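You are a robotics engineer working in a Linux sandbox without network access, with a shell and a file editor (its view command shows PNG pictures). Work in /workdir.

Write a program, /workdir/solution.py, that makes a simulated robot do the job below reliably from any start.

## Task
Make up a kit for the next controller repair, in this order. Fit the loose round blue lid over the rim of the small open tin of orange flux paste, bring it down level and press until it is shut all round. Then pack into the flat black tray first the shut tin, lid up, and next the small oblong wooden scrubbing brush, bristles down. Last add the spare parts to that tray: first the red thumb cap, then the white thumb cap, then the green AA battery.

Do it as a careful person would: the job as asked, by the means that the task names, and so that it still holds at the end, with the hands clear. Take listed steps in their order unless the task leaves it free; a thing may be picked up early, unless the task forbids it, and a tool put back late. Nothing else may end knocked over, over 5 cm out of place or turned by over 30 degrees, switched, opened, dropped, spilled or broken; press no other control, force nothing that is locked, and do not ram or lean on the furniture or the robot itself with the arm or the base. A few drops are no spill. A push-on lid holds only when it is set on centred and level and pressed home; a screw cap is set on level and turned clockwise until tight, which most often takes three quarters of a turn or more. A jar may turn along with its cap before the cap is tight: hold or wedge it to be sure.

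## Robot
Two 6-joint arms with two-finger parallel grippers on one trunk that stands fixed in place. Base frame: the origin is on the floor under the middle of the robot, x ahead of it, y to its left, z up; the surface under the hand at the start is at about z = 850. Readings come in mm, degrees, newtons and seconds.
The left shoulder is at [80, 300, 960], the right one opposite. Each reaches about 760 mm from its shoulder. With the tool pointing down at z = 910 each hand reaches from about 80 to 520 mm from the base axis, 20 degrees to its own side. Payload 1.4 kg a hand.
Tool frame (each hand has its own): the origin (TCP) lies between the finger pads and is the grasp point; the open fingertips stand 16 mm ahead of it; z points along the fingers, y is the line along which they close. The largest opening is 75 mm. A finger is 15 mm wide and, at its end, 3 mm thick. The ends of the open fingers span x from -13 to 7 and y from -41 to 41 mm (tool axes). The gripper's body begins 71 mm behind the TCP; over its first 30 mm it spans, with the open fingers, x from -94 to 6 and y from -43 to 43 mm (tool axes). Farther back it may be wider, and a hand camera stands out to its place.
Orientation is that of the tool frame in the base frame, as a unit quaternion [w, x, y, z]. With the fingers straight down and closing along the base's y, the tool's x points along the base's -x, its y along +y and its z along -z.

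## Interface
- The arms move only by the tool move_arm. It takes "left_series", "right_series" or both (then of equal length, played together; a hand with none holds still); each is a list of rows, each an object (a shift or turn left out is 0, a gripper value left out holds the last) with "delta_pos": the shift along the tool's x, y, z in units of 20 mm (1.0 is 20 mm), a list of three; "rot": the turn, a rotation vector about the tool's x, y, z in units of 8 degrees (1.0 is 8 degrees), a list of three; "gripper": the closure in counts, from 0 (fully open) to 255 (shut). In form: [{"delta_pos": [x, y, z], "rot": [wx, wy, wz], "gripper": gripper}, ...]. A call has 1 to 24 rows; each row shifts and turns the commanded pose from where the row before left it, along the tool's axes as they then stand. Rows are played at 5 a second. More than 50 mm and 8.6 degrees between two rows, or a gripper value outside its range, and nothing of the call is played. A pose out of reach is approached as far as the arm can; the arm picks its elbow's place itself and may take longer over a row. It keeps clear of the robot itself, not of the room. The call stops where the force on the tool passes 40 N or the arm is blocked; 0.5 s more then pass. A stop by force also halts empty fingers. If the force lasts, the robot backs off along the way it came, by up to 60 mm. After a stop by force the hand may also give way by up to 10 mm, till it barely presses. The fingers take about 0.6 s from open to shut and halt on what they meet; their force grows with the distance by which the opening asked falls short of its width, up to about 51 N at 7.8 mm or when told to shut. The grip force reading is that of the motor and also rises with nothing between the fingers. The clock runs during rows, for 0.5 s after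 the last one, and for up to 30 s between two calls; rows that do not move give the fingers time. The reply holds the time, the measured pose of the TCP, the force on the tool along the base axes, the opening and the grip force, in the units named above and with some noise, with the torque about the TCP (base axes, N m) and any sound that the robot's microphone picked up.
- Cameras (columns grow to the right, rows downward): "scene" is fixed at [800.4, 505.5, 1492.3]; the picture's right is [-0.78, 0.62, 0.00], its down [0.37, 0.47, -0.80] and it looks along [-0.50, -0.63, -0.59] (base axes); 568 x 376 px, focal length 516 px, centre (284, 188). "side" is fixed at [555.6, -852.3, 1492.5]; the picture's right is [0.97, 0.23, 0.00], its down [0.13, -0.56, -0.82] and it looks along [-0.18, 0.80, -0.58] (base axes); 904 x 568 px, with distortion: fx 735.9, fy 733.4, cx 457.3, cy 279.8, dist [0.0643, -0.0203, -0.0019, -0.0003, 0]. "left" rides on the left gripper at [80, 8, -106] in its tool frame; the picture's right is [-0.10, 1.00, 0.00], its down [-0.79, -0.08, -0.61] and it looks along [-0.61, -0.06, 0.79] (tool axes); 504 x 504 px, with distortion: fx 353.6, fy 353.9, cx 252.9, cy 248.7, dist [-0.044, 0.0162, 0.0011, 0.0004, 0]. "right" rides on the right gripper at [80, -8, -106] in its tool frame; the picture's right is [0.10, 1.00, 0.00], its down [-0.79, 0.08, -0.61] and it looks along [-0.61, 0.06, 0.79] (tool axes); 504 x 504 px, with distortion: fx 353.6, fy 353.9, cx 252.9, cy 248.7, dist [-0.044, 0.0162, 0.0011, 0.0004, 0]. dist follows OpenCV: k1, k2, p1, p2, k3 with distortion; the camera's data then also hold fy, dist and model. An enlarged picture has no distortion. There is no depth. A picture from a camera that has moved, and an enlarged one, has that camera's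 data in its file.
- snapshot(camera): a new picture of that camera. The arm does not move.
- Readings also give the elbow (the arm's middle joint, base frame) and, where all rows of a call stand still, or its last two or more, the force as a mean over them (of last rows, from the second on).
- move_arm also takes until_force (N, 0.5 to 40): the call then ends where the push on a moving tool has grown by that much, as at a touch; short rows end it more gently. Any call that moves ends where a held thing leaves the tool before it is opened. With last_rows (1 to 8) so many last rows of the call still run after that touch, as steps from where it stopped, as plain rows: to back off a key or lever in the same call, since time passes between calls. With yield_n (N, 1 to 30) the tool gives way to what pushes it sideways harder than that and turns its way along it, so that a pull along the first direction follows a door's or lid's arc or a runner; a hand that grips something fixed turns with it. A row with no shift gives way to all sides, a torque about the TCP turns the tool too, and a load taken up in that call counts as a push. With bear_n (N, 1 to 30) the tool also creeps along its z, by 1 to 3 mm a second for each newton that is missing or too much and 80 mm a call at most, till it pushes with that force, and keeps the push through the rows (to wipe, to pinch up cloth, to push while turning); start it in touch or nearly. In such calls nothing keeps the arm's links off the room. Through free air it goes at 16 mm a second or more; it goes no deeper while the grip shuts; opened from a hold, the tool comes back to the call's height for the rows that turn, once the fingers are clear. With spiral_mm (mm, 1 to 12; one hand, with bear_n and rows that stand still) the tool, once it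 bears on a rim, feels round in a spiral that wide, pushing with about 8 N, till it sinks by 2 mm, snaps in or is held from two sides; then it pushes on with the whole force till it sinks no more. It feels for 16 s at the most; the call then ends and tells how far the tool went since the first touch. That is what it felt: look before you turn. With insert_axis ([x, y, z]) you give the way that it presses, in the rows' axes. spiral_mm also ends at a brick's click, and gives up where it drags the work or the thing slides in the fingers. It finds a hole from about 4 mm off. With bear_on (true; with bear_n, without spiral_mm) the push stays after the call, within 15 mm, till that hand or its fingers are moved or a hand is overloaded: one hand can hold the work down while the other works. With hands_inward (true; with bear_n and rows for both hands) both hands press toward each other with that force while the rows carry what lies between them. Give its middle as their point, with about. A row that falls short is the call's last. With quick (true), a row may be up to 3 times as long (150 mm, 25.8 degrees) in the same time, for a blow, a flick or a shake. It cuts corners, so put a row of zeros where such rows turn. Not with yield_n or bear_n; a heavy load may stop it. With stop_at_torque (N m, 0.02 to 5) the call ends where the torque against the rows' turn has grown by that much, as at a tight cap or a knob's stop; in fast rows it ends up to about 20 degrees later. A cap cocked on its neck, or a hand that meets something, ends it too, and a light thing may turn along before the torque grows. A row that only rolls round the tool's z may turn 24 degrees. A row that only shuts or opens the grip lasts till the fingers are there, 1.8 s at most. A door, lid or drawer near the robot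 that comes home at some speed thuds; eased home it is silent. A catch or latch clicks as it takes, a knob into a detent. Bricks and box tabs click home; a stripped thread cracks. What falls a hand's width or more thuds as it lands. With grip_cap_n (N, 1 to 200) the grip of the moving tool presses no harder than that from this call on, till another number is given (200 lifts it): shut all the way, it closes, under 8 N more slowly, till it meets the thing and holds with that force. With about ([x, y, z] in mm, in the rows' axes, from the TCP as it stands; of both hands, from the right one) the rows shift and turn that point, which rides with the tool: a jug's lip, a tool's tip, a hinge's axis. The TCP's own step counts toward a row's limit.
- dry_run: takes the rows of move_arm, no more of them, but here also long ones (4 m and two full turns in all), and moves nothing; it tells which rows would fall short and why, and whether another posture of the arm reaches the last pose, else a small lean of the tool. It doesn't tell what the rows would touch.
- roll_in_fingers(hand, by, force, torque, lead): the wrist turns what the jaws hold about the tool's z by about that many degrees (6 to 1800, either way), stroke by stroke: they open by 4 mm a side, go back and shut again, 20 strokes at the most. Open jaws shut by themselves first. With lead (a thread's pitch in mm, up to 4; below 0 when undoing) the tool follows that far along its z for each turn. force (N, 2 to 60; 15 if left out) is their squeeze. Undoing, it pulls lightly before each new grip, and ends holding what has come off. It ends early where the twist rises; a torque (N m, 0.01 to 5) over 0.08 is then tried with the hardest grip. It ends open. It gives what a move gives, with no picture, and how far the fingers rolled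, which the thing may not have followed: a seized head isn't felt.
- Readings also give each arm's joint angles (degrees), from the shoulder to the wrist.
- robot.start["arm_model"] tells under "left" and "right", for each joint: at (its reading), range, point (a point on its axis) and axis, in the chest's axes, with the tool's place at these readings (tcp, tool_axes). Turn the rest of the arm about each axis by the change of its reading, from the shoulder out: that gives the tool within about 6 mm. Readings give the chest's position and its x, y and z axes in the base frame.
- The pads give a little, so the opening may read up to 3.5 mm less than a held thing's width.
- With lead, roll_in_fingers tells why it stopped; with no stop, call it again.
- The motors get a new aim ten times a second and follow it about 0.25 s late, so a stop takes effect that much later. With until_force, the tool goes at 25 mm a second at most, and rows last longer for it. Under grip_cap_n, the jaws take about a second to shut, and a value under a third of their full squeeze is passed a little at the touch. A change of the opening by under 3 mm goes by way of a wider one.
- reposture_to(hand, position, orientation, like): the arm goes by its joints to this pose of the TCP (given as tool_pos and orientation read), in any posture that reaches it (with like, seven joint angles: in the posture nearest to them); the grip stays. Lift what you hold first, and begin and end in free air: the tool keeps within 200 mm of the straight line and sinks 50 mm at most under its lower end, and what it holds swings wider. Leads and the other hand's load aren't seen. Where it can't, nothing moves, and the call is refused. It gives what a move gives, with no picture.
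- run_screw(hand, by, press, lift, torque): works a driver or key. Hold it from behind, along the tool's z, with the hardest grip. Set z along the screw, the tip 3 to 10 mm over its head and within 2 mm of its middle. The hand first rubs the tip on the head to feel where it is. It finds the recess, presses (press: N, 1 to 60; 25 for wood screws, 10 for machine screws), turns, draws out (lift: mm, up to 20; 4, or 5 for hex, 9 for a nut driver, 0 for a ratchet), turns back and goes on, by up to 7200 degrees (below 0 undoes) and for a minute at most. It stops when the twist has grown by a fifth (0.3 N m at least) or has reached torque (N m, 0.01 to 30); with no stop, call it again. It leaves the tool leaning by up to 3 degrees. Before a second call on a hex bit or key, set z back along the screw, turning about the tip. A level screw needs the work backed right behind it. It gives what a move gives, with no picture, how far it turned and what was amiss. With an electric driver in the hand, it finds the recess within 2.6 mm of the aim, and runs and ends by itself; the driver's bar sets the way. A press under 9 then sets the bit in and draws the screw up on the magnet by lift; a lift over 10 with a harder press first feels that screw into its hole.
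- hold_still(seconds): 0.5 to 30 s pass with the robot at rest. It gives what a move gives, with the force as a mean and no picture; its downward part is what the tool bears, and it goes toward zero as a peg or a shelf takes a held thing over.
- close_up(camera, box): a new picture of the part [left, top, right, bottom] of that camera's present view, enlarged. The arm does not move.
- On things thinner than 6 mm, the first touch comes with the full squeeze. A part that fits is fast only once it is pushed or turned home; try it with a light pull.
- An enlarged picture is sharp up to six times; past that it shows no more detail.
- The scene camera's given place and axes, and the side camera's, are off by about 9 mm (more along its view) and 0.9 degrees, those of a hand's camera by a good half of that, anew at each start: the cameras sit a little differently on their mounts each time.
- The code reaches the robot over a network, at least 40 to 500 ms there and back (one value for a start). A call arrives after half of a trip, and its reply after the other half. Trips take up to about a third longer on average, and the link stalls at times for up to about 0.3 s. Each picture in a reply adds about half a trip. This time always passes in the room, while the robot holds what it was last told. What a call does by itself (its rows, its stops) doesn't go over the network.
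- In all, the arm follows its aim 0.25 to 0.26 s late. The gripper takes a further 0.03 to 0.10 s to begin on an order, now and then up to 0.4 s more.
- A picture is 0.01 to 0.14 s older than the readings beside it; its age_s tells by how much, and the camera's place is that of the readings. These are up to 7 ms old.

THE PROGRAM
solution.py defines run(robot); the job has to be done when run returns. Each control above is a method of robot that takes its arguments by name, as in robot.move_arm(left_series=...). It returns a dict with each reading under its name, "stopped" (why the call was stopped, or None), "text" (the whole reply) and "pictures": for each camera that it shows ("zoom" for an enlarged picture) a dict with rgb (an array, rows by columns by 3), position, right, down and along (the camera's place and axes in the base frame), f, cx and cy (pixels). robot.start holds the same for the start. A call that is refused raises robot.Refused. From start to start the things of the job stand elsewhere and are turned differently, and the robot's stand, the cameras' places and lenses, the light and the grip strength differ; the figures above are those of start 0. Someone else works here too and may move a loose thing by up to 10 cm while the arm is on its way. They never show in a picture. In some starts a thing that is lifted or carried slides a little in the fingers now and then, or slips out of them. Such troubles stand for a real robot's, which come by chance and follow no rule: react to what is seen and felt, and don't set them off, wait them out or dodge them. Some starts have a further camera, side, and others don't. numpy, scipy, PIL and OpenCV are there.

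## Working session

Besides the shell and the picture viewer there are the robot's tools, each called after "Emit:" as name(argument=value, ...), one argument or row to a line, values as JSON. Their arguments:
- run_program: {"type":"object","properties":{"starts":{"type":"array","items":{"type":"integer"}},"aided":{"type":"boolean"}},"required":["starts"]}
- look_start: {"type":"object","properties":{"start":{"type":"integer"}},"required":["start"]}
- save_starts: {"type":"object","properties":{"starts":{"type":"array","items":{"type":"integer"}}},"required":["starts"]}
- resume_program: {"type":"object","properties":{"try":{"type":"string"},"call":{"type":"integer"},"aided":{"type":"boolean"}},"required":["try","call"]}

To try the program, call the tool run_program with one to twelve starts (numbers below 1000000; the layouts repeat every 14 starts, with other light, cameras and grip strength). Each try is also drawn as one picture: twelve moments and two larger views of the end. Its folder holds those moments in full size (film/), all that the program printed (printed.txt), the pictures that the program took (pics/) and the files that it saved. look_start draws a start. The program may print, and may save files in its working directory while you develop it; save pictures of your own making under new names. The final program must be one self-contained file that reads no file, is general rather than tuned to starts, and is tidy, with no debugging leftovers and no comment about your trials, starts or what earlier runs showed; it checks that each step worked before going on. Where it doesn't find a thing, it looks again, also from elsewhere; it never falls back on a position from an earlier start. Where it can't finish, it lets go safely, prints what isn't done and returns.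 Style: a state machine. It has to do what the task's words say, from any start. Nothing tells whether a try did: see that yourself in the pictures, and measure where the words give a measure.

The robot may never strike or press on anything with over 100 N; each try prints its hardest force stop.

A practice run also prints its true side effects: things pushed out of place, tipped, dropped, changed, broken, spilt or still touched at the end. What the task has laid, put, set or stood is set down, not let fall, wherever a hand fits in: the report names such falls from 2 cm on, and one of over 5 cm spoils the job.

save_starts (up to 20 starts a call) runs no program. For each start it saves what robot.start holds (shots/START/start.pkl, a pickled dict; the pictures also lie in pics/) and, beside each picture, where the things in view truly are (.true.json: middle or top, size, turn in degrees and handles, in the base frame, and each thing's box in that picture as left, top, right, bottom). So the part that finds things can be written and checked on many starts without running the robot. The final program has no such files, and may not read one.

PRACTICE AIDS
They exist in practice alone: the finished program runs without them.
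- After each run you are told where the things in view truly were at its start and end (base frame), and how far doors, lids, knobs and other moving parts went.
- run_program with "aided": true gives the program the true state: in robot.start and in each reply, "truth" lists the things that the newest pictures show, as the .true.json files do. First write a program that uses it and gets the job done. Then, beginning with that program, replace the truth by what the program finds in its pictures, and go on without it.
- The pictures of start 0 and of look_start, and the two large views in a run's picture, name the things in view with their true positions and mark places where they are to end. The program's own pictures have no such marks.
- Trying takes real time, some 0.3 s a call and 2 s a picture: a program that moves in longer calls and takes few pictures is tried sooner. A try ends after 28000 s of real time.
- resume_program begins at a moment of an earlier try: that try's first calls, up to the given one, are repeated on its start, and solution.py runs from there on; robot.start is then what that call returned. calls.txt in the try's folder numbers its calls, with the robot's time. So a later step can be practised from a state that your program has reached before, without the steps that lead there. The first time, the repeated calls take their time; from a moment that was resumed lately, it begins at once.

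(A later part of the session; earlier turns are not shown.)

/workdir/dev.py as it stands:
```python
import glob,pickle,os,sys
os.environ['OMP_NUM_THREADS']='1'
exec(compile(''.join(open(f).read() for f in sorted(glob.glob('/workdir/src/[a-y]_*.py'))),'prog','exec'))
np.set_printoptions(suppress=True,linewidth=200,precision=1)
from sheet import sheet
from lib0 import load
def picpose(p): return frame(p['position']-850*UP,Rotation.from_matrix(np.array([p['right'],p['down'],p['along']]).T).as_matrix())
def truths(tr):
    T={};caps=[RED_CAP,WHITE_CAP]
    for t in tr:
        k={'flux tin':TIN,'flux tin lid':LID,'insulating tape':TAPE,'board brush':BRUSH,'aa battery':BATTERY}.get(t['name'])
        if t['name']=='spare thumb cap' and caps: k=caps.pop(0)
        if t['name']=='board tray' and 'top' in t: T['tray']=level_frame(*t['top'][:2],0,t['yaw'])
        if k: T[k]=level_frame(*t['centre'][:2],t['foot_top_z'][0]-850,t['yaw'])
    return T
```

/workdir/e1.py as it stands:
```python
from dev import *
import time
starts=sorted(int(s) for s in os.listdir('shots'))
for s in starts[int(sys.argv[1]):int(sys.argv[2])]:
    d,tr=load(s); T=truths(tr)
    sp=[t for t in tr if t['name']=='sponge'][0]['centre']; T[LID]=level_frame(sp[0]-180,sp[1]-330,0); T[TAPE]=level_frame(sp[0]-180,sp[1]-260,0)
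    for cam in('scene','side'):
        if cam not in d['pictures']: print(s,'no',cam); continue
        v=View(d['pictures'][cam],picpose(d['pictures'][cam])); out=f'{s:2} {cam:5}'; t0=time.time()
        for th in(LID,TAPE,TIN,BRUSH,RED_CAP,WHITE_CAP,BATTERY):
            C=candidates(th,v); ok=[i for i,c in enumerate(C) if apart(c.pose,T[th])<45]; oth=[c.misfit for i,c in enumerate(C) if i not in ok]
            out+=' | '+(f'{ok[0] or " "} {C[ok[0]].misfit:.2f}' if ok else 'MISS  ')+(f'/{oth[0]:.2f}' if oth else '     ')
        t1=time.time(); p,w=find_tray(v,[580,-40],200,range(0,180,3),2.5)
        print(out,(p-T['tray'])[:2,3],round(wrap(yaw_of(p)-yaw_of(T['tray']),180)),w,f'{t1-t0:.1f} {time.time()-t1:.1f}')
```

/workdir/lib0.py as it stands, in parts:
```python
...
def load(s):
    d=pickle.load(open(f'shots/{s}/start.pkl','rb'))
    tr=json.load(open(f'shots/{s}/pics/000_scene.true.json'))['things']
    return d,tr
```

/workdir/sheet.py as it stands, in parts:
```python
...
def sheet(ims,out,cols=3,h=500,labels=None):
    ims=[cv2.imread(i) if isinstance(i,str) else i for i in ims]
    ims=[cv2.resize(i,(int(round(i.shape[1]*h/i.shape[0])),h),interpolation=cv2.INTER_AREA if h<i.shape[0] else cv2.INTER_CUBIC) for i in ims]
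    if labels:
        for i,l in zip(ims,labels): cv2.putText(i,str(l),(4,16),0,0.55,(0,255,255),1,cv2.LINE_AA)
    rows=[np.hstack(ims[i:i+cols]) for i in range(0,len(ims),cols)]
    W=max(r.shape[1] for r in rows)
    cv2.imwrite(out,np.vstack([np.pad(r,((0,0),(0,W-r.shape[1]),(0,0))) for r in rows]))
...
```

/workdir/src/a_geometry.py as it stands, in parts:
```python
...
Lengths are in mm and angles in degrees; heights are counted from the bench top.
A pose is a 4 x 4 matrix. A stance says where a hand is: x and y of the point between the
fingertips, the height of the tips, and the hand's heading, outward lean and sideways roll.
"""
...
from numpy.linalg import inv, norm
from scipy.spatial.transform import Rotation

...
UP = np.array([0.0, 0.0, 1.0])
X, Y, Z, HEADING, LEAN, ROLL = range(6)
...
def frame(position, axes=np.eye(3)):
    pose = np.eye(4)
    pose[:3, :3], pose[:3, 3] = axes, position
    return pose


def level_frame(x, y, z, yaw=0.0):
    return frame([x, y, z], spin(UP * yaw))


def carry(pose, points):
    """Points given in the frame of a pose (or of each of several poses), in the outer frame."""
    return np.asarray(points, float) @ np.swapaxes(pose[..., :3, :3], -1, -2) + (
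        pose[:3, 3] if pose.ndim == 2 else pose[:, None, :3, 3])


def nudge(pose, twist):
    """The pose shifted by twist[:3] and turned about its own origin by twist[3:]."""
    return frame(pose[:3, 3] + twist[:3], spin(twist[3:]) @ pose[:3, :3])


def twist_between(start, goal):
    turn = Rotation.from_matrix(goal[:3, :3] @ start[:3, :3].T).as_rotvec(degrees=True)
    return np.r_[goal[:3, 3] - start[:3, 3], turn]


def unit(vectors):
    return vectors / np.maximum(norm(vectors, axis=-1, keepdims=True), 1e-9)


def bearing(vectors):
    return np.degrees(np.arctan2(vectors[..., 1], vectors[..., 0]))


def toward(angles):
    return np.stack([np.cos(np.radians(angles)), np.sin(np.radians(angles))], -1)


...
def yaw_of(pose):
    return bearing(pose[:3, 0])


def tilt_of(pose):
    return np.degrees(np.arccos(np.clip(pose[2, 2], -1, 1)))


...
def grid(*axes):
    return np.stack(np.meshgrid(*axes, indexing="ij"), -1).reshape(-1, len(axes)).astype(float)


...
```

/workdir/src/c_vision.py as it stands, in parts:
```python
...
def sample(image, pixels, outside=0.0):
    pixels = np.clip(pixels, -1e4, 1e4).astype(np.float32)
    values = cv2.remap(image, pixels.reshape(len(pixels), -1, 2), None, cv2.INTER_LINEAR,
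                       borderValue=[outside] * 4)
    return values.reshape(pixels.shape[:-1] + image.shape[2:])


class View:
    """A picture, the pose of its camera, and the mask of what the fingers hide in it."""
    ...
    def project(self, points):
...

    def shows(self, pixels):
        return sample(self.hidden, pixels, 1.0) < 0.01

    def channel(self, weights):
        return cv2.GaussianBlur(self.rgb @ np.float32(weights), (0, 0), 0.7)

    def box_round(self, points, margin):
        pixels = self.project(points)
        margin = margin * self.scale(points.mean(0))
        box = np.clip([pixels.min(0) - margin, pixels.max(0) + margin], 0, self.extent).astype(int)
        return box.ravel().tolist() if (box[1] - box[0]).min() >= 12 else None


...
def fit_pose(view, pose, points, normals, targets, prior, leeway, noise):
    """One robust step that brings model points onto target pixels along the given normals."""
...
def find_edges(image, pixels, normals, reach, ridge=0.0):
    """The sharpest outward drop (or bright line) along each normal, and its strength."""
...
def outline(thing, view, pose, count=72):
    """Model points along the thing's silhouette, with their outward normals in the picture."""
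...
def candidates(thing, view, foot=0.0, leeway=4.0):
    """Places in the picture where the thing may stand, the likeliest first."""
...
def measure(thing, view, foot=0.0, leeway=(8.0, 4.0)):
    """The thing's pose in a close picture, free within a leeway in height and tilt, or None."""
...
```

```bash
cd /workdir && (python3 e1.py 20 30 > /tmp/a.txt & python3 e1.py 30 40 > /tmp/b.txt; wait; cat /tmp/a.txt /tmp/b.txt); cat lib0.py sheet.py
```

```text
20 scene |   1.13      |   0.31      |   0.15/0.80 |   0.16      |   0.51/1.16 |   0.37      |   0.45      [-4.5 -3. ] -1 [1.  0.9 0.2 0.8] 0.2 1.0
20 side  |   0.27      |   0.21      |   0.14/0.91 |   0.16/1.04 |   0.22      |   0.48      |   0.18      [ 3. -8.] -1 [0.9 1.  1.  0.6] 0.4 1.1
21 scene |   0.22      |   0.25      |   0.21/0.99 |   0.19/1.46 |   0.34      |   0.39      |   0.19      [-15. -10.] 0 [1.  0.5 0.5 0.8] 0.2 1.0
21 side  |   0.20      |   0.42      | 1 1.39/0.79 |   0.11/0.42 |   0.37      |   0.40/1.44 |   0.16      [-5.  0.] 0 [0.7 1.  0.7 0.9] 0.3 1.0
22 scene |   0.18      |   0.22      | 1 0.84/0.77 |   0.16/0.49 |   0.43/0.89 |   0.37/0.93 |   0.28      [2.5 7.5] 0 [0.8 1.  0.6 0.9] 0.2 0.8
22 side  |   0.28      |   0.28      |   0.23/0.90 |   0.12      |   0.30      |   0.33      |   0.17      [2.5 0. ] 0 [1.  0.8 0.9 0.6] 0.4 1.0
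23 scene |   0.28      |   0.23      |   0.25/0.69 |   0.29      |   0.19      |   0.45/1.34 |   0.25      [ 2.3 -2. ] -1 [1.  0.9 0.9 0.4] 0.2 0.9
23 side  |   0.14      |   0.14      |   0.13/0.40 |   0.12/0.59 |   0.33      |   0.43      |   0.17      [5.  0.2] -1 [0.8 0.9 0.8 0.3] 0.3 0.9
24 scene |   0.66      |   0.30      |   0.12/0.69 |   0.16/1.43 |   0.45      |   0.40      |   0.23      [-9.4 20.5] 1 [0.5 1.  1.  0.6] 0.2 0.8
24 side  |   0.44      |   0.22      |   0.16/0.97 |   0.43      |   0.27      | MISS        |   0.96      [25.4  0.2] 1 [1. 1. 1. 1.] 0.3 0.9
25 scene |   0.39      |   0.29      |   0.20/1.17 |   0.23      |   0.26      |   0.51      |   0.26      [-15.   5.] 0 [1.  0.7 0.8 1. ] 0.2 1.0
25 side  |   0.15      |   0.33      |   0.26/0.93 |   0.10      |   0.42/1.21 |   0.56      |   0.31      [0. 5.] 0 [0.5 0.9 0.7 0.9] 0.3 1.0
26 scene |   0.20      |   0.40      |   0.21/0.76 |   0.12/0.49 |   0.57/0.90 |   0.52      |   0.29      [ 1.1 -6.7] -1 [0.6 1.  0.4 0.9] 0.2 0.8
26 side  |   0.17/0.89 |   0.24      |   0.13/0.96 |   0.15      |   0.21      |   0.50      |   0.21      [ 9.2 -6.6] 2 [1.  0.5 0.4 0.7] 0.2 1.0
27 scene |   0.21      |   0.24      |   0.24/0.94 |   0.14/0.59 |   0.25      |   0.37/1.28 |   0.29      [-5.  5.] 0 [0.6 0.9 0.6 0.9] 0.2 0.9
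27 side  |   0.22      |   0.24      |   0.19/1.08 |   0.29/1.31 |   0.30      |   0.53/1.20 |   0.18      [-2.5 -0. ] 0 [1.  0.6 0.8 0.9] 0.4 0.9
28 scene |   0.43      |   0.32      |   0.42/0.93 |   0.76      |   0.23      |   0.35      |   0.26      [5.  2.5] 0 [1.  0.8 0.9 1. ] 0.1 0.9
28 side  |   0.46      |   0.24      |   0.35/0.75 |   0.44/1.19 |   0.34      |   0.39      |   0.22      [12.5 -2.5] 0 [0.3 1.  0.9 0.7] 0.3 0.9
29 scene |   0.21      |   0.29      |   0.12/0.92 |   0.15/0.55 |   0.47/1.34 |   0.37/1.19 |   0.20      [-7.5 12.5] 0 [0.7 0.9 0.8 0.5] 0.2 0.8
29 side  |   0.21      |   0.24      |   0.21/0.84 |   0.18/0.41 |   0.47/1.22 |   0.30/1.46 |   0.18      [ 0. 15.] 0 [0.9 1.  0.7 0.7] 0.4 0.8
30 scene |   0.17      |   0.26      |   0.13/0.80 |   0.15/1.39 |   0.59/1.41 |   0.63      |   0.20      [-22.5   7.5] 0 [0.7 1.  0.7 1. ] 0.2 0.9
30 side  |   0.20      |   0.20      |   0.19/0.90 |   0.18      |   0.16      |   0.34/1.30 |   0.14      [12.5 -7.5] 0 [1.  0.3 0.5 0.8] 0.3 1.0
31 scene |   0.30      |   0.25      |   0.15/0.61 |   0.43/1.43 |   0.23      |   0.23/1.28 |   0.19      [10.  -2.5] 0 [1.  0.6 0.7 0.8] 0.2 1.1
31 side  |   0.38      |   0.42      |   0.20/1.15 |   0.15/0.94 |   0.37/1.21 |   0.37      |   0.19      [10.  -2.5] 0 [0.7 1.  0.8 0.9] 0.4 1.2
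32 scene |   0.26      |   0.27      |   0.17/0.47 |   0.28      |   0.24      |   0.35      |   0.14      [ -2.5 -20. ] 0 [1.  1.  0.7 0.8] 0.2 1.0
32 side  |   0.10      |   0.17      |   0.15/0.89 |   0.10/0.79 |   0.34      |   0.24      |   0.29      [ -2.5 -15. ] 0 [0.4 0.7 0.7 0.6] 0.4 1.1
33 scene |   0.35      |   0.29      |   0.18/0.86 |   0.16/1.20 |   0.25      |   0.27      |   0.16      [-6.9 -0.7] 1 [0.9 0.8 1.  0.3] 0.2 1.0
33 side  |   0.21      |   0.28      |   0.10/0.66 |   0.12/1.02 |   0.46      |   0.39      |   0.18      [-10.1  14.1] 1 [0.7 0.9 0.5 1. ] 0.3 1.0
34 scene |   0.24      |   0.24      |   0.17/1.20 |   0.20/1.45 |   0.22      |   0.33      |   0.15      [ 4.4 11.4] 2 [0.8 0.4 0.8 0.4] 0.2 1.0
34 side  |   0.15      |   0.33      |   0.20/1.09 |   0.17/0.75 |   0.49      |   0.39      |   0.23      [-4.5 -0.5] -1 [0.9 0.9 0.2 0.9] 0.3 0.9
35 scene |   0.20      |   0.26      |   0.27/0.91 |   0.25/0.54 |   0.48      |   0.41/1.27 |   0.20      [15.  5.] 0 [0.7 0.9 0.5 0.7] 0.2 0.8
35 side  |   0.28      |   0.22      |   0.13/1.12 |   0.22      |   0.25      |   0.30      |   0.16      [  5. -10.] 0 [1.  0.9 0.7 1. ] 0.3 1.0
36 scene |   0.14      |   0.24      |   0.19/0.57 |   0.21/0.60 |   0.41      |   0.45      |   0.22      [-7.5  2.5] 0 [0.9 0.8 0.8 0.4] 0.2 0.8
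36 side  |   0.27      |   0.24      | MISS  /1.03 |   0.18      |   0.40      |   0.36      |   0.17      [ 2.5 -2.5] 0 [1.  0.7 0.6 1. ] 0.3 0.9
37 scene | MISS  /0.25 | MISS  /0.54 | MISS  /0.16 | MISS  /0.27 | MISS  /0.39 | MISS  /0.56 | MISS  /0.16 [45.4 42.4] 2 [0.4 0.9 0.7 0.4] 0.1 0.8
37 side  |   0.15      |   0.25      |   0.15/0.99 |   0.24      |   0.34      |   0.47      |   0.17      [ 3.9 12.9] -1 [0.5 0.9 1.  1. ] 0.3 0.9
38 scene |   0.17      |   0.37      |   0.28/0.66 |   0.19/0.62 |   0.63/1.25 |   0.57/1.35 |   0.19      [ 5.9 -6.6] -2 [0.9 1.  0.9 0.3] 0.2 0.8
38 side  |   0.42      |   0.24      |   0.18/0.75 |   0.46      |   0.26      |   1.11      | MISS  /1.28 [-13.8  38.2] 1 [1.  0.9 0.9 0.9] 0.4 0.9
39 scene |   0.46      |   0.21      |   0.27/0.68 |   0.45      |   0.20      |   0.32/1.42 |   0.24      [-2.5 15. ] 0 [1.  0.4 0.4 0.9] 0.2 1.0
39 side  |   0.15      |   0.26      | 1 0.70/0.66 |   0.14      |   0.49      |   0.44      |   0.25      [-10.  -5.] 0 [0.7 1.  0.7 1. ] 0.3 1.0
import pickle, json, glob, numpy as np
def load(s):
    d=pickle.load(open(f'shots/{s}/start.pkl','rb'))
    tr=json.load(open(f'shots/{s}/pics/000_scene.true.json'))['things']
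    return d,tr
import sys,cv2,numpy as np
def sheet(ims,out,cols=3,h=500,labels=None):
    ims=[cv2.imread(i) if isinstance(i,str) else i for i in ims]
    ims=[cv2.resize(i,(int(round(i.shape[1]*h/i.shape[0])),h),interpolation=cv2.INTER_AREA if h<i.shape[0] else cv2.INTER_CUBIC) for i in ims]
    if labels:
        for i,l in zip(ims,labels): cv2.putText(i,str(l),(4,16),0,0.55,(0,255,255),1,cv2.LINE_AA)
    rows=[np.hstack(ims[i:i+cols]) for i in range(0,len(ims),cols)]
    W=max(r.shape[1] for r in rows)
    cv2.imwrite(out,np.vstack([np.pad(r,((0,0),(0,W-r.shape[1]),(0,0))) for r in rows]))
if __name__=='__main__':
    sheet(sys.argv[4:],sys.argv[1],int(sys.argv[2]),int(sys.argv[3]),[a.split('/')[-1][:-4] for a in sys.argv[4:]])
```

View /workdir/start0/pics/000_side.png

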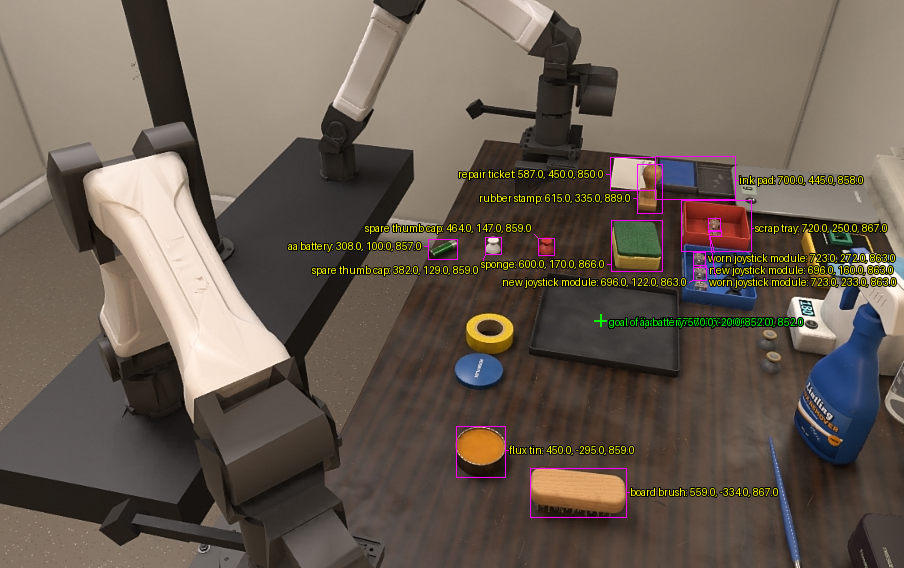

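```bash
cd /workdir && df -h . | tail -1 && ls runs/004_start7 runs/004_start7/pics | head -30 && cat runs/004_start7/pics/002*.json | head -c 900; echo; head -8 runs/004_start7/calls.txt | cut -c1-200
cat > src/d_arm.py <<'EOF'
# ---------------------------------------------------------------------------- the arms

FULL_OPENING = 75.0
PINCH = np.array([0.0, 0.0, 10.5])
FINGER_OUTLINE = np.array([[6.3, 18.0, -37.1], [6.2, 7.56, -11.7], [6.1, 2.82, 15.4], [6.1, 0.0, 15.4],
                           [-4.7, 0.0, 15.3], [-17.9, 0.0, 1.0], [-35.2, 1.1, -19.0]])


class Setback(Exception):
    """A step did not work out and has to be taken up afresh."""


def tool_pose(stances):
    stances = np.asarray(stances, float)
    angles = stances[..., [HEADING, ROLL, LEAN]] * [1, 1, -1]
    axes = Rotation.from_euler("ZXY", angles, degrees=True).as_matrix() * [-1, 1, -1]
    poses = np.zeros(stances.shape[:-1] + (4, 4))
    poses[..., :3, :3], poses[..., :3, 3], poses[..., 3, 3] = axes, stances[..., :3] - axes @ PINCH, 1
    return poses


def stance_of(pose):
    heading, roll, pitch = Rotation.from_matrix(pose[:3, :3] * [-1, 1, -1]).as_euler("ZXY", degrees=True)
    return np.r_[carry(pose, PINCH), heading, -pitch, roll]


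def raised(stances, rise):
    return stances + rise * np.eye(6)[Z]


def tip_drop(lean):
    """How far the lowest corner of the fingertips lies under the point between them."""
    return toward(lean) @ [5.0, 6.1]


def both_fingers(points, opening):
    return np.array([(points + [0, opening / 2, 0]) * [1, side, 1] for side in (1, -1)])


def fit_mount(picture, mount):
    """The twist by which a hand camera sits off its stated mount, from the outline of the open fingers."""
    view = View(picture, np.eye(4))
    darkness = view.channel((-1, 0, 0))
    points, normals = [], []
    for sense, corners in zip((1, -1), carry(inv(mount), both_fingers(FINGER_OUTLINE, FULL_OPENING))):
        for start, end, count in zip(corners, corners[1:], (8, 8, 1, 3, 6, 6)):
            points.extend(np.linspace(start, end, count + 2)[1:-1])
            normals.extend([unit(view.project(end) - view.project(start))[::-1] * [-sense, sense]] * count)
    points, normals = np.array(points), np.array(normals)
    shifts = grid(np.arange(-14, 14.1, 0.8), np.arange(-14, 14.1, 0.8), np.arange(-22, 23, 2))
    pixels = view.project(points + shifts[:, None])
    contrast = sample(darkness, pixels - 3 * normals) - sample(darkness, pixels + 3 * normals)
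    pose = frame(shifts[np.clip(contrast, -20, 20).sum(1).argmax()])
    for reach in (6, 4, 3, 2):
        targets, _ = find_edges(darkness, view.project(carry(pose, points)), normals, reach)
        pose, _, left = fit_pose(view, pose, points, normals, targets, np.eye(4), [4, 4, 7, 0.35, 0.35, 0.35], 0.4)
    note('mount', twist_between(np.eye(4), inv(pose)), np.mean(abs(left) < 1))  #DEV
    return twist_between(np.eye(4), inv(pose)) if np.mean(abs(left) < 1) > 0.65 else None


class Linkage:
    """An arm's links: where its joints lie at a tool pose, and how much room they have left."""

    def __init__(self, model, chest):
        used = np.any(model["axis"], axis=1)
        base, shoulder, elbow, knuckle, hinge, flange = carry(chest, model["point"])[used]
        tool = chest @ frame(model["tcp"], np.transpose(model["tool_axes"]))
        wrist = flange + tool[:3, 2] * ((hinge - flange) @ tool[:3, 2])
        self.base = np.r_[base[:2], shoulder[2]]
        self.offset, self.upper, self.fore, self.link = norm(
            np.diff([self.base, shoulder, elbow, knuckle, wrist], axis=0), axis=1)
        self.wrist = carry(inv(tool), wrist)
        limits, readings = np.array(model["range"])[used, 1], np.array(model["at"])[used]
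        self.most_bend = angle_between(knuckle - elbow, wrist - knuckle) + limits[3] - readings[3]
        self.most_twist = limits[5]

    def joints(self, poses):
        """A point on each joint's axis, and the axes."""
        along = poses[..., :3, 2]
        wrist = poses[..., :3, :3] @ self.wrist + poses[..., :3, 3]
        outward = unit((wrist - self.base) * [1, 1, 0])
        across = np.cross(UP, outward)
        hinge = unit(np.cross(along, across))
        knuckle = wrist - self.link * np.cross(across, hinge)
        shoulder = self.base + self.offset * outward
        span = knuckle - shoulder
        stretch = norm(span, axis=-1, keepdims=True)
        ahead = (stretch ** 2 + self.upper ** 2 - self.fore ** 2) / (2 * stretch)
        rise = np.sqrt(np.maximum(self.upper ** 2 - ahead ** 2, 0))
        elbow = shoulder + (span * ahead + np.cross(span, across) * rise) / stretch
        return (self.base, shoulder, elbow, knuckle, wrist, wrist), (UP, across, across, across, hinge, along)

    def slack(self, poses):
        """Roughly how many mm the poses lie inside the arm's reach."""
        (_, shoulder, elbow, knuckle, wrist, _), axes = self.joints(poses)
        return np.min([self.upper + self.fore - 4 - norm(knuckle - shoulder, axis=-1),
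                       2 * (self.most_bend - 4 - angle_between(knuckle - elbow, wrist - knuckle)),
                       2 * (self.most_twist - 6 - angle_between(axes[4], -poses[..., :3, 0]))], axis=0)

    def slopes(self, pose, point):
        """The twist of a point that rides with the tool, per degree of each joint and per mm of shift."""
        turns = [np.r_[np.cross(np.radians(axis), point - origin), axis] for origin, axis in zip(*self.joints(pose))]
        return np.c_[np.transpose(turns), np.eye(6, 3)]


class Survey:
    """A Kalman filter over the errors in both arms' readings and the places of the things they see."""

    ERROR_SPREAD = np.array([0.6, 0.7, 0.8, 1.2, 1.4, 2.4, 1.0, 1.0, 1.5])
    ERROR_DRIFT = np.array([0.03, 0.05, 0.05, 0.1, 0.1, 0.1, 0.4, 0.4, 0.4])

    def __init__(self):
        self.slots = {"left": np.arange(9), "right": np.arange(9, 18)}
        self.state = np.zeros(18)
        self.spread = np.diag(np.tile(self.ERROR_SPREAD, 2) ** 2)

    def errors(self, side):
        return self.state[self.slots[side]]

    def forget(self, name):
        self.slots.pop(name, None)

    def update(self, arm, name, sighting, foot):
        """Take in a sighting of a thing standing level at a height. Gives its pose, or None if it is not so."""
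        own = self.slots[arm.side]
        self.spread[own, own] += self.ERROR_DRIFT ** 2
        is_new = name not in self.slots
        if is_new:
            self.slots[name] = len(self.state) + np.arange(2)
            self.state = np.r_[self.state, sighting.pose[:2, 3]]
            self.spread = block_diag(self.spread, 1e4 * np.eye(2))
        place = self.slots[name]
        slopes = arm.linkage.slopes(arm.pose, sighting.pose[:3, 3])
        model = np.zeros((5, len(self.state)))
        model[:, own], model[:2, place] = slopes[:5], -np.eye(2)
        gap = twist_between(sighting.pose, level_frame(*self.state[place], foot, yaw_of(sighting.pose)))[:5]
        weight = inv(model @ self.spread @ model.T + sighting.spread[:5, :5] + 0.4 * np.eye(5))
        note('  survey', name, 'new' if is_new else '', gap, 'chi', gap @ weight @ gap, 'sd', np.sqrt(np.diag(sighting.spread)), 'mis', sighting.misfit)  #DEV
        if gap @ weight @ gap > 25:
            self.forget(name)
            return None if is_new else self.update(arm, name, sighting, foot)
        gain = self.spread @ model.T @ weight
        self.state += gain @ gap
        self.spread -= gain @ model @ self.spread
        return level_frame(*self.state[place], foot, yaw_of(sighting.pose) + slopes[5] @ (gain @ gap)[own])


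class Arm:
    """One arm with its gripper and camera. Its poses are corrected for the errors found so far."""

    START_HEIGHT = 36.0

    def __init__(self, robot, side, survey):
        start = robot.start
        self.robot, self.side, self.survey = robot, side, survey
        self.bench = UP * ((start["left_tool_pos"][2] + start["right_tool_pos"][2]) / 2 - self.START_HEIGHT)
        chest = frame(start["chest position"] - self.bench, np.transpose(start["chest axes"]))
        self.linkage = Linkage(start["arm_model"][side], chest)
        self.read(start)
        self.home = self.stance
        self.stated_mount = inv(self.reading) @ self.camera_pose(start["pictures"][side])
        self.mount_fits = []

    def read(self, reply):
        turn = Rotation.from_quat(np.roll(reply[f"{self.side}_orientation"], -1))
        self.reading = frame(reply[f"{self.side}_tool_pos"] - self.bench, turn.as_matrix())
        self.opening = reply[f"{self.side}_grip_width"]
        self.force = np.array(reply[f"{self.side}_contact_force"])

    def camera_pose(self, picture):
        axes = Rotation.from_matrix(np.transpose([picture["right"], picture["down"], picture["along"]]))
        return frame(picture["position"] - self.bench, axes.as_matrix())

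    def error_at(self, pose):
        return self.linkage.slopes(pose, pose[:3, 3]) @ self.survey.errors(self.side)

    @property
    def pose(self):
        return nudge(self.reading, self.error_at(self.reading))

    @property
    def stance(self):
        return stance_of(self.pose)

    @property
    def mount(self):
        return self.stated_mount @ nudge(np.eye(4), np.median(self.mount_fits or [np.zeros(6)], axis=0))

    def play(self, rows, **options):
        """Play rows, and tell why they were stopped, if they were."""
        for first in range(0, len(rows), 24):
            reply = self.robot.move_arm(**{f"{self.side}_series": rows[first:first + 24]}, **options)
            self.read(reply)
            if reply["stopped"]:
                return reply["stopped"]
        return None

    def rows_through(self, stances, pace):
        path = [self.stance]
        for stance in stances:
            change = stance - path[-1]
            count = int(max(norm(change[:3]) / pace, norm(change[3:]) / 7)) + 1
            path.extend(np.linspace(path[-1], stance, count + 1)[1:])
        aims = [nudge(pose, -self.error_at(pose)) for pose in tool_pose(path)]
        steps = (twist_between(np.eye(4), inv(start) @ end) for start, end in zip(aims, aims[1:]))
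        return [{"delta_pos": (step[:3] / 20).tolist(), "rot": (step[3:] / 8).tolist()} for step in steps]

    def move(self, *stances, pace=30.0, opening=None):
        rows = self.rows_through(stances, pace)
        if opening is not None:
            rows[0]["gripper"] = self.counts(opening)
        stopped = self.play(rows)
        note('  move', self.side, stances[-1], 'off', self.stance - stances[-1], 'F', self.force, 'w', self.opening)  #DEV
        if stopped:
            raise Setback(f"the {self.side} arm was stopped: {stopped}")

    def settle(self, stance, tolerance, tries=4):
        """Make up for what the soft joints fall short by."""
        for _ in range(tries):
            gap = stance - self.stance
            if max(norm(gap[:3]), norm(gap[3:]) / 1.5) < tolerance:
                break
            self.move(stance)

    @staticmethod
    def counts(opening):
        return int(np.clip(round(255 * (1 - opening / FULL_OPENING)), 0, 255))

    def grip(self, opening, force=200):
        self.play([{"gripper": self.counts(opening)}, {}], grip_cap_n=force)
        note('  grip', opening, force, '->', self.opening, 'F', self.force)  #DEV

    def view_of(self, picture):
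        view = View(picture, self.pose @ self.mount)
        roots = [[6, 45, -72], [6, 0, -72], [-60, 0, -72]]
        for finger in both_fingers(np.vstack([FINGER_OUTLINE, roots]), self.opening):
            view.hide(carry(self.pose, finger), 1.0)
        return view

    def take(self, picture):
        self.reading = self.camera_pose(picture) @ inv(self.stated_mount)
        return self.view_of(picture)

    def snapshot(self):
        picture = self.robot.snapshot(camera=self.side)["pictures"][self.side]
        if len(self.mount_fits) < 3 and self.opening > FULL_OPENING - 1:
            fit = fit_mount(picture, self.stated_mount)
            if fit is not None:
                self.mount_fits.append(fit)
        return self.take(picture)

    def close_up(self, points, margin):
        """An enlarged picture round some points, or None if the camera does not face them."""
        box = self.view_of(self.robot.start["pictures"][self.side]).box_round(points, margin)
        return box and self.take(self.robot.close_up(camera=self.side, box=box)["pictures"]["zoom"])


EOF
python3 - <<'EOF'
import re
p='/workdir/src/a_geometry.py'; s=open(p).read()
s=s.replace("from scipy.spatial","from scipy.linalg import block_diag\nfrom scipy.spatial")
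s=s.replace('''A stance says where a hand is: x and y of the point between the
fingertips, the height of the tips, and the hand's heading, outward lean and sideways roll.''','''A stance says where a hand is: x, y and z of the point between its
fingertips, and its heading, forward lean and sideways roll.''')
s=s.replace('''def bearing(''','''def angle_between(first, second):
    return np.degrees(np.arccos(np.clip((unit(first) * unit(second)).sum(-1), -1, 1)))


def bearing(''')
s=s.replace("return np.degrees(np.arccos(np.clip(pose[2, 2], -1, 1)))","return angle_between(pose[:3, 2], UP)")
open(p,'w').write(s)
p='/workdir/src/c_vision.py'; s=open(p).read()
s=s.replace('''    def shows(''','''    def hide(self, points, margin):
        """Mark what lies behind a convex body as not to be seen."""
        hull = cv2.convexHull(np.clip(self.project(points), -2e4, 2e4).round().astype(np.int32))
        cv2.fillConvexPoly(self.hidden, hull, 1.0)
        cv2.polylines(self.hidden, [hull], True, 1.0, 1 + int(2 * margin * min(map(self.scale, points))))

    def shows(''')
open(p,'w').write(s)
EOF
cat > src/z_dev.py <<'EOF'


# ---- development wrapper
import pickle as _pickle, traceback as _tb, time as _time
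np.set_printoptions(suppress=True, linewidth=250, precision=1)
_LOG = []; _NOTES = []; _TRUTH = {}
_NAMES = {'flux tin': 'tin', 'flux tin lid': 'lid', 'insulating tape': 'tape', 'board brush': 'brush', 'aa battery': 'battery', 'board tray': 'tray'}
def note(*a):
    s = f'[{len(_LOG)}] ' + ' '.join(f'{x:.2f}' if isinstance(x, (float, np.floating)) else str(x) for x in a)
    _NOTES.append(s)
    if globals().get('_ECHO'): print(s)
def _take(r):
    caps = [t for t in r.get('truth', []) if t['name'] == 'spare thumb cap']
    if len(caps) == 2: _TRUTH['red'], _TRUTH['white'] = caps
    elif caps and 'red' in _TRUTH:
        _TRUTH[min(('red', 'white'), key=lambda k: norm(np.subtract(_TRUTH[k]['centre'], caps[0]['centre'])))] = caps[0]
    for t in r.get('truth', []):
        t['n'] = len(_LOG)
        if t['name'] in _NAMES: _TRUTH[_NAMES[t['name']]] = t
def tru(*keys):
    out = []
    for k in keys:
        k = {'blue lid': 'lid', 'open tin': 'tin', 'shut tin': 'lid', 'red thumb cap': 'red', 'white thumb cap': 'white', 'tape roll': 'tape'}.get(k, k)
        t = _TRUTH.get(k)
        if t: out.append(f"<{k}@{t['n']} {t.get('centre', t.get('top'))} yaw {t.get('yaw')} tilt {t.get('tilt')} z {t.get('foot_top_z')}>")
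    return ' '.join(out)
class _Proxy:
    def __init__(s, robot): s._r = robot; s.start = robot.start; s.Refused = robot.Refused; _take(robot.start)
    def __getattr__(s, name):
        def call(**k):
            try: r = getattr(s._r, name)(**k)
            except s.Refused as e:
                _LOG.append((name, k, str(e))); note('REFUSED', name, e); raise
            rr = dict(r); rr['pictures'] = {c: {a: b for a, b in p.items() if a != 'rgb'} for c, p in r.get('pictures', {}).items()}
            _LOG.append((name, k, rr)); _take(r)
            extra = [l for l in r['text'].split('\n') if not l.startswith(('t:', 'left_', 'right_', 'chest', 'left joints', 'right joints')) and 'times;' not in l and l != 'taken']
            if extra or r.get('stopped'): note('   TEXT', r.get('stopped'), extra)
            return r
        return call
_run = run
def run(robot):
    t0 = _time.process_time()
    try: _run(_Proxy(robot))
    except Exception: note(_tb.format_exc()); print(_tb.format_exc()[-700:])
    finally:
        if not globals().get('_ECHO'):
            st = dict(robot.start)
            _pickle.dump((st, _LOG), open('log.pkl', 'wb')); open('notes.txt', 'w').write('\n'.join(_NOTES) + '\n')
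        print('calls', len(_LOG), 'pics', sum(n in ('snapshot', 'close_up') for n, _, _ in _LOG), 'cpu', round(_time.process_time() - t0))
EOF
cat > build.sh <<'EOF'
#!/bin/bash
# build.sh final | dev | exp FILE
cd /workdir
case $1 in
 final) cat src/[a-y]_*.py | grep -v '#DEV$' > solution.py;;
 dev) cat src/[a-y]_*.py src/z_dev.py > solution.py;;
 exp) cat src/[a-y]_*.py $2 src/z_dev.py > solution.py;;
esac
python3 -c "exec(open('solution.py').read())" && wc -l solution.py
EOF
chmod +x build.sh
cat >> dev.py <<'EOF'
def note(*a): print(' '.join(f'{x:.2f}' if isinstance(x, (float, np.floating)) else str(x) for x in a))
def tru(*a): return ''
def draw(view,thing=None,pose=None):
    im=np.clip(view.rgb[...,::-1],0,255).astype(np.uint8).copy()
    cs=cv2.findContours(np.uint8(view.hidden>0),cv2.RETR_LIST,cv2.CHAIN_APPROX_SIMPLE)[0]; cv2.drawContours(im,cs,-1,(255,0,255),1)
    if pose is not None:
        for u in view.project(carry(pose,outline(thing,view,pose)[0])): cv2.circle(im,tuple(np.round(u).astype(int).tolist()),2,(0,255,0),-1)
    return im
EOF
cat > e2.py <<'EOF'
from dev import *
import time
ims=[]
for st in (7,11):
    L=pickle.load(open(f'runs/004_start{st}/log.pkl','rb'))
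    class R: start=L[0][2]
    sv=Survey(); A={h:Arm(R,h,sv) for h in('left','right')}
    order=iter([t for t in (LID,TIN,BRUSH,RED_CAP,WHITE_CAP,BATTERY) for _ in range(4)])
    for n,k,r in L[1:]:
        if n=='move_arm':
            for a in A.values(): a.read(r)
        elif k['camera'] in A:
            a=A[k['camera']]
            if n=='snapshot':
                R.snapshot=lambda camera:r
                t0=time.time(); v=a.snapshot(); th=next(order); C=candidates(th,v); print(th.name,'wide',[(c.pose[:2,3],round(c.misfit,2)) for c in C],round(time.time()-t0,2))
                if st==7 and th in(LID,): ims.append(draw(v,th,C[0].pose if C else None))
            else:
                v=a.take(r['pictures']['zoom']); s=measure(th,v); T=truths(r['truth'])
                if st==7: ims.append(draw(v,th,s and s.pose))
                if s:
                    p=sv.update(a,th.name,s,0)
                    if p is not None and th in T: print('      err',twist_between(T[th],p)[[0,1,5]])
                else: print('   NONE')
    print(sv.state[:18])
sheet(ims,'v/a.png',7,260)
EOF
python3 e2.py
```

```text
/dev/vda        252G  2.1G   80G   3% /
runs/004_start7:
calls.txt
film
film.png
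log.pkl
pics
printed.txt
solution.py

runs/004_start7/pics:
000_left.json
000_left.png
000_right.json
000_right.png
000_scene.json
000_scene.png
000_side.json
000_side.png
006_right.json
006_right.png
007_zoom.json
007_zoom.png
008_zoom.json
008_zoom.png
009_zoom.json
009_zoom.png
012_right.json
012_right.png
013_zoom.json
013_zoom.png

1 1.2 s move_arm
2 2.4 s move_arm
3 4.5 s move_arm
4 5.3 s move_arm
5 5.5 s snapshot
6 5.7 s close_up
7 5.9 s close_up
8 6.0 s close_up
mount [-4.   1.2  2.9  0.  -0.1 -0.3] 0.97
blue lid wide [(array([ 468.4, -112.6]), np.float64(0.33)), (array([751.7,  92.6]), np.float64(1.49))] 0.38
  survey blue lid new [ 0.   0.   8.9 -0.6 -3.7] chi 4.62 sd [0.3 0.2 0.3 0.2 0.2 0.1] mis 0.00
      err [14.8 -1.1 91. ]
mount [-4.   1.4  2.9  0.1 -0.1 -0.3] 0.98
blue lid wide [(array([ 480.9, -110.6]), np.float64(0.08))] 0.17
  survey blue lid  [ 3.8 -0.7 -0.7  0.3 -0.5] chi 8.30 sd [0.1 0.2 0.3 0.4 0.4 0.1] mis 0.00
      err [15.1 -0.5 90.8]
mount [-4.   1.5  2.8  0.1 -0.1 -0.3] 0.91
blue lid wide [(array([ 484.9, -114.4]), np.float64(0.27))] 0.19
  survey blue lid  [ 0.7  3.7 -0.3 -0.2  0.3] chi 9.38 sd [0.2 0.1 0.3 0.5 0.8 0.1] mis 0.00
      err [14.4 -0.2 89.4]
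blue lid wide [(array([ 484.1, -109.9]), np.float64(0.08))] 0.02
  survey blue lid  [-0.5 -0.6 -0.1 -0.1 -0.2] chi 0.58 sd [0.2 0.2 0.3 0.3 0.3 0.1] mis 0.00
      err [14.7 -0.2 89.9]
open tin wide [(array([ 474.5, -206.4]), np.float64(0.14)), (array([646.2, -47.3]), np.float64(0.53)), (array([ 619.3, -276.1]), np.float64(0.55)), (array([ 633.4, -214. ]), np.float64(0.59)), (array([ 784.7, -331.1]), np.float64(0.76)), (array([ 619. , -214.9]), np.float64(0.83)), (array([492.6, -42. ]), np.float64(1.07)), (array([727. , -28.4]), np.float64(1.07))] 0.09
  survey open tin new [ 0.   0.  -3.  -0.3  0.3] chi 4.99 sd [0.5 0.2 0.3 0.2 0.2 0.1] mis 0.00
      err [ 10.1  -4.2 -44.1]
open tin wide [(array([ 467.9, -204. ]), np.float64(0.11)), (array([ 590.6, -208.8]), np.float64(0.6)), (array([689.2, 396.3]), np.float64(1.36))] 0.1
  survey open tin  [ 1.2 -1.8 -2.2  0.2 -0.3] chi 8.06 sd [0.1 0.3 0.3 0.3 0.3 0.1] mis 0.00
      err [ 10.4  -3.3 -44. ]
open tin wide [(array([ 469.7, -207.9]), np.float64(0.22)), (array([ 631.6, -374. ]), np.float64(0.78)), (array([ 629.1, -386.6]), np.float64(0.81)), (array([ 791.7, -476.2]), np.float64(0.97))] 0.09
  survey open tin  [-0.4  0.3 -0.8  0.1 -0. ] chi 0.75 sd [0.2 0.1 0.3 0.3 0.4 0.1] mis 0.00
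      err [ 10.5  -3.1 -43.9]
open tin wide [(array([ 469.9, -207.5]), np.float64(0.12)), (array([ 597.5, -218.1]), np.float64(0.5)), (array([650.2, -51.8]), np.float64(0.64)), (array([ 582.3, -220.4]), np.float64(1.45))] 0.07
  survey open tin  [-0.2  0.8 -0.  -0.1  0. ] chi 0.73 sd [0.4 0.2 0.3 0.3 0.3 0.1] mis 0.00
      err [ 10.5  -3.3 -44. ]
brush wide [(array([ 570.8, -246.2]), np.float64(0.05))] 0.04
  survey brush new [ 0.   0.   1.1 -0.1  0.3] chi 1.10 sd [0.5 0.2 0.2 0.5 0.4 0.9] mis 0.00
      err [10.9 -4.9 -0.6]
brush wide [(array([ 572.8, -243.4]), np.float64(0.06)), (array([650.8, 114.1]), np.float64(0.81))] 0.07
  survey brush  [-0.9 -2.1 -2.2  0.5  0.2] chi 7.10 sd [0.5 0.3 0.3 0.3 1.3 0.2] mis 0.00
      err [12.4 -3.8 -0.8]
brush wide [(array([ 575.2, -244.1]), np.float64(0.21))] 0.05
  survey brush  [-1.5 -1.6 -1.4 -0.8  0.5] chi 4.20 sd [0.9 0.3 0.5 0.8 1.6 0.6] mis 0.00
      err [12.9 -3.8  0.2]
brush wide [(array([ 572.1, -244.5]), np.float64(0.32)), (array([ 587. , -246.4]), np.float64(1.13))] 0.03
  survey brush  [ 1.8 -0.5  1.2  0.2 -0.5] chi 3.54 sd [0.8 0.3 0.5 0.8 0.8 0.9] mis 0.00
      err [13.1 -3.6 -0.2]
mount [-1.2  0.7 -6.2  0.1 -0.1 -0.1] 0.97
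red thumb cap wide [(array([484.3, 180.3]), np.float64(0.29))] 0.19
  survey red thumb cap new [ 0.   0.  -4.4 -1.8  1.4] chi 1.52 sd [0.4 0.1 0.2 0.3 0.6 0.1] mis 0.13
      err [ -3.9  -4.5 -71. ]
mount [-1.3  0.8 -6.3  0.1 -0.1  0. ] 0.88
red thumb cap wide [(array([477.5, 177.3]), np.float64(0.1))] 0.26
  survey red thumb cap  [ 1.7 -0.8 -0.7 -0.4 -0.4] chi 1.19 sd [0.2 0.1 0.3 0.5 0.7 0.1] mis 0.00
      err [ -3.   -4.5 -71.2]
mount [-1.2  0.7 -6.2  0.1 -0.1 -0. ] 0.97
red thumb cap wide [(array([483.6, 178.6]), np.float64(0.12))] 0.17
  survey red thumb cap  [-4.  -1.1 -0.5  0.4  0.4] chi 5.96 sd [0.1 0.2 0.4 0.7 0.4 0.1] mis 0.00
      err [ -2.2  -4.4 -70.8]
red thumb cap wide [(array([477.4, 178. ]), np.float64(0.16))] 0.02
  survey red thumb cap  [ 1.2 -0.8  0.1 -0.1 -0.3] chi 1.67 sd [0.2 0.1 0.3 0.3 0.8 0.1] mis 0.00
      err [ -2.1  -4.2 -71.9]
white thumb cap wide [(array([395.5, 101.4]), np.float64(0.29)), (array([614.6,  56.6]), np.float64(1.45))] 0.07
   NONE
white thumb cap wide [(array([397. , 100.2]), np.float64(0.14))] 0.06
  survey white thumb cap new [ 0.   0.  -1.2  0.1  0.4] chi 1.39 sd [0.2 0.1 0.3 0.4 0.7 0.1] mis 0.00
      err [-2.6 -5.4 49. ]
white thumb cap wide [(array([397. , 103.9]), np.float64(0.17))] 0.05
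  survey white thumb cap  [-1.1 -1.8 -0.9  0.5 -0.4] chi 4.79 sd [0.1 0.2 0.4 0.8 0.3 0.1] mis 0.00
      err [-2.  -4.7 49.1]
white thumb cap wide [(array([394.1, 103.4]), np.float64(0.17))] 0.04
  survey white thumb cap  [ 1.  -1.1 -0.2  0.3  0.2] chi 1.83 sd [0.2 0.1 0.3 0.5 0.7 0.1] mis 0.00
      err [-2.1 -4.2 49.1]
battery wide [(array([415.8,   3.2]), np.float64(0.46))] 0.02
   NONE
battery wide [] 0.01
   NONE
battery wide [(array([411.5,   6.1]), np.float64(0.25))] 0.02
  survey battery new [ 0.   0.  -0.1  0.  -0. ] chi 0.00 sd [1.5 5.  4.  0.3 0.3 5.5] mis 0.55
      err [  -4.   -13.5 -163.3]
battery wide [(array([413.2,   6. ]), np.float64(0.2))] 0.02
   NONE
[-0.   0.4  0.2  0.1 -0.3 -4.1  0.  -1.1 -1.5  0.  -0.3  0.  -2.6 -0.9 -2.1  0.4 -0.4 -2. ]
mount [ 0.7 -6.6 14.4 -0.1 -0.1 -0.4] 0.86
blue lid wide [(array([ 470.9, -159. ]), np.float64(0.11)), (array([773.1,  59.1]), np.float64(1.24)), (array([807.5,  80.2]), np.float64(1.33)), (array([791.4,  66.9]), np.float64(1.47))] 0.27
  survey blue lid new [ 0.   0.   4.1  0.6 -1.6] chi 1.19 sd [0.3 0.1 0.2 0.2 0.2 0.1] mis 0.00
      err [ 8.7  3.6 90. ]
mount [ 0.7 -6.4 14.3 -0.  -0.1 -0.3] 0.89
blue lid wide [(array([ 475.2, -157.4]), np.float64(0.08))] 0.17
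  survey blue lid  [ 3.7 -0.1  0.6  0.9 -0. ] chi 6.55 sd [0.1 0.2 0.2 0.4 0.4 0.1] mis 0.00
      err [ 6.6  5.2 91.5]
mount [ 0.7 -6.5 14.4  0.  -0.1 -0.4] 0.88
blue lid wide [(array([ 476.2, -157.7]), np.float64(0.23)), (array([ 852.7, -327.3]), np.float64(1.17))] 0.17
  survey blue lid  [-0.3  3.1  0.2 -0.2 -0.1] chi 8.49 sd [0.2 0.1 0.2 0.5 0.7 0.1] mis 0.00
      err [ 6.3  5.2 89.8]
blue lid wide [(array([ 475.3, -154.4]), np.float64(0.06))] 0.02
  survey blue lid  [-0.7 -0.9 -0.1  0.  -0.5] chi 1.52 sd [0.2 0.1 0.3 0.3 0.3 0.1] mis 0.00
      err [ 6.7  5.4 89.9]
open tin wide [(array([ 468. , -255.2]), np.float64(0.13)), (array([ 456. , -257.5]), np.float64(0.26)), (array([ 698., -172.]), np.float64(0.46)), (array([ 603.9, -417.2]), np.float64(1.21))] 0.05
  survey open tin new [ 0.   0.  -3.5 -0.   0.3] chi 7.09 sd [0.5 0.1 0.3 0.2 0.2 0.1] mis 0.00
      err [  1.9   1.6 122.9]
open tin wide [(array([ 454.8, -254. ]), np.float64(0.1)), (array([ 584.9, -143.7]), np.float64(0.5)), (array([384.3,  45.7]), np.float64(0.58)), (array([592.6, 302.2]), np.float64(0.72)), (array([474.5, -88.5]), np.float64(0.84)), (array([ 573.6, -158.8]), np.float64(1.46))] 0.1
  survey open tin  [ 0.8 -2.1 -1.7  0.4 -0.1] chi 7.28 sd [0.2 0.3 0.3 0.3 0.3 0.1] mis 0.00
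      err [  2.1   2.9 123. ]
open tin wide [(array([ 456.6, -257. ]), np.float64(0.21)), (array([ 635. , -192.1]), np.float64(0.43)), (array([ 612.3, -422. ]), np.float64(0.81)), (array([ 785.5, -514.7]), np.float64(1.08)), (array([ 667.2, -567.8]), np.float64(1.48))] 0.08
  survey open tin  [-0.8  0.5 -0.8  0.1 -0.2] chi 1.23 sd [0.2 0.2 0.3 0.3 0.4 0.1] mis 0.00
      err [  2.4   2.9 123.1]
open tin wide [(array([ 458.2, -254.6]), np.float64(0.2)), (array([ 642. , -180.2]), np.float64(0.42))] 0.06
  survey open tin  [ 0.8 -0.7 -0.3  0.1 -0.2] chi 1.23 sd [0.4 0.1 0.3 0.2 0.3 0.1] mis 0.00
      err [  2.4   3.2 123. ]
brush wide [(array([ 585. , -181.1]), np.float64(0.04))] 0.04
  survey brush new [ 0.   0.  -0.7 -0.   0.2] chi 0.36 sd [1.  0.6 0.5 0.5 0.8 0.9] mis 0.00
      err [  2.7   3.9 179.6]
brush wide [(array([ 586.7, -182.5]), np.float64(0.05)), (array([643.2, 123. ]), np.float64(0.69))] 0.07
  survey brush  [-2.3  1.  -1.4 -1.3  1.1] chi 8.55 sd [0.2 0.4 0.2 0.6 0.4 0.7] mis 0.00
      err [  3.7   3.1 179.6]
brush wide [(array([ 587.4, -181.6]), np.float64(0.32)), (array([ 635.9, -414.1]), np.float64(1.03)), (array([ 625.4, -406. ]), np.float64(1.27))] 0.06
  survey brush  [-1.2 -1.6 -1.1 -0.2  0. ] chi 3.04 sd [0.7 0.6 0.2 1.2 0.9 0.2] mis 0.00
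      err [  4.2   3.5 180. ]
brush wide [(array([ 585.2, -183.5]), np.float64(0.08))] 0.05
  survey brush  [ 1.2  1.9  0.7 -0.4 -0.2] chi 4.84 sd [0.7 0.5 0.5 0.7 0.9 0.5] mis 0.00
      err [   4.     3.1 -179.7]
mount [ -0.3   0.4 -10.    0.    0.    0.1] 0.83
red thumb cap wide [(array([557.6, 113.9]), np.float64(0.46))] 0.31
  survey red thumb cap new [ 0.   0.  -8.6  1.8  1.8] chi 1.98 sd [0.4 0.2 0.2 0.3 0.5 0.1] mis 0.13
      err [ -6.8   1.2 -86.5]
mount [ -0.2   0.4 -10.1   0.   -0.    0.2] 0.94
red thumb cap wide [] 0.18
   NONE
mount [ -0.2   0.3 -10.1  -0.   -0.    0.2] 0.84
red thumb cap wide [(array([555.5, 122.7]), np.float64(0.14))] 0.18
  survey red thumb cap  [-8.4 -1.1 -1.3  1.6  1.3] chi 20.09 sd [0.1 0.2 0.3 0.7 0.3 0.1] mis 0.00
      err [ -4.4   4.3 -82.7]
red thumb cap wide [(array([547.5, 122.6]), np.float64(0.16))] 0.02
  survey red thumb cap  [ 1.4  2.  -0.1  0.5  0.3] chi 4.88 sd [0.2 0.1 0.3 0.4 0.8 0.1] mis 0.00
      err [ -5.1   3.6 -85.6]
white thumb cap wide [(array([353.1, 103. ]), np.float64(0.27))] 0.05
  survey white thumb cap new [ 0.   0.  -2.5  1.  -0.4] chi 4.08 sd [0.3 0.2 0.2 0.4 0.5 0.1] mis 0.10
      err [ -8.    2.6 -10.9]
white thumb cap wide [(array([355.1, 102.5]), np.float64(0.12))] 0.03
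  survey white thumb cap  [-1.9  0.9 -0.1  0.2  0.3] chi 2.03 sd [0.2 0.1 0.3 0.4 0.8 0.1] mis 0.00
      err [ -7.6   2.4 -11.4]
white thumb cap wide [(array([354.3, 105.9]), np.float64(0.15))] 0.05
  survey white thumb cap  [-0.1 -2.1 -0.6  0.5 -0.5] chi 4.38 sd [0.1 0.2 0.4 0.8 0.3 0.1] mis 0.00
      err [ -7.3   2.8 -11.2]
white thumb cap wide [(array([352.7, 106.6]), np.float64(0.2))] 0.03
  survey white thumb cap  [ 0.4 -2.  -0.5  0.1  0.1] chi 3.92 sd [0.2 0.2 0.3 0.6 0.7 0.1] mis 0.00
      err [ -7.3   3.2 -11. ]
battery wide [(array([386.3, -22.1]), np.float64(0.37))] 0.02
  survey battery new [ 0.   0.   1.8 -0.  -0. ] chi 0.23 sd [3.7 4.  3.5 0.3 0.3 3.7] mis 0.41
      err [-5.4 -0.5  1.6]
battery wide [(array([382.4, -15.4]), np.float64(0.15))] 0.03
  survey battery  [ 2.6 -4.7  0.8 -0.  -0. ] chi 3.62 sd [2.7 1.1 3.3 0.3 0.3 4. ] mis 0.20
      err [-8.3  3.3  3.3]
battery wide [(array([381.3, -13.3]), np.float64(0.13))] 0.02
  survey battery  [-0.4 -2.5  1.5 -0.  -0. ] chi 3.04 sd [1.1 2.3 3.4 0.3 0.3 3.8] mis 0.15
      err [-8.2  4.3  2.3]
battery wide [(array([384.5, -17.2]), np.float64(0.25))] 0.02
  survey battery  [-3.2  0.7  1.6 -0.  -0. ] chi 1.82 sd [2.4 2.6 3.5 0.3 0.3 3.5] mis 0.28
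      err [-7.8  4.4  2.3]
[-0.   0.2  0.5  1.7  2.1 -2.1 -0.5 -1.2 -1.7  0.1 -0.4  0.5 -1.1  0.9 -1.2  0.3  0.3 -2.5]cat: 'runs/004_start7/pics/002*.json': No such file or directory
```

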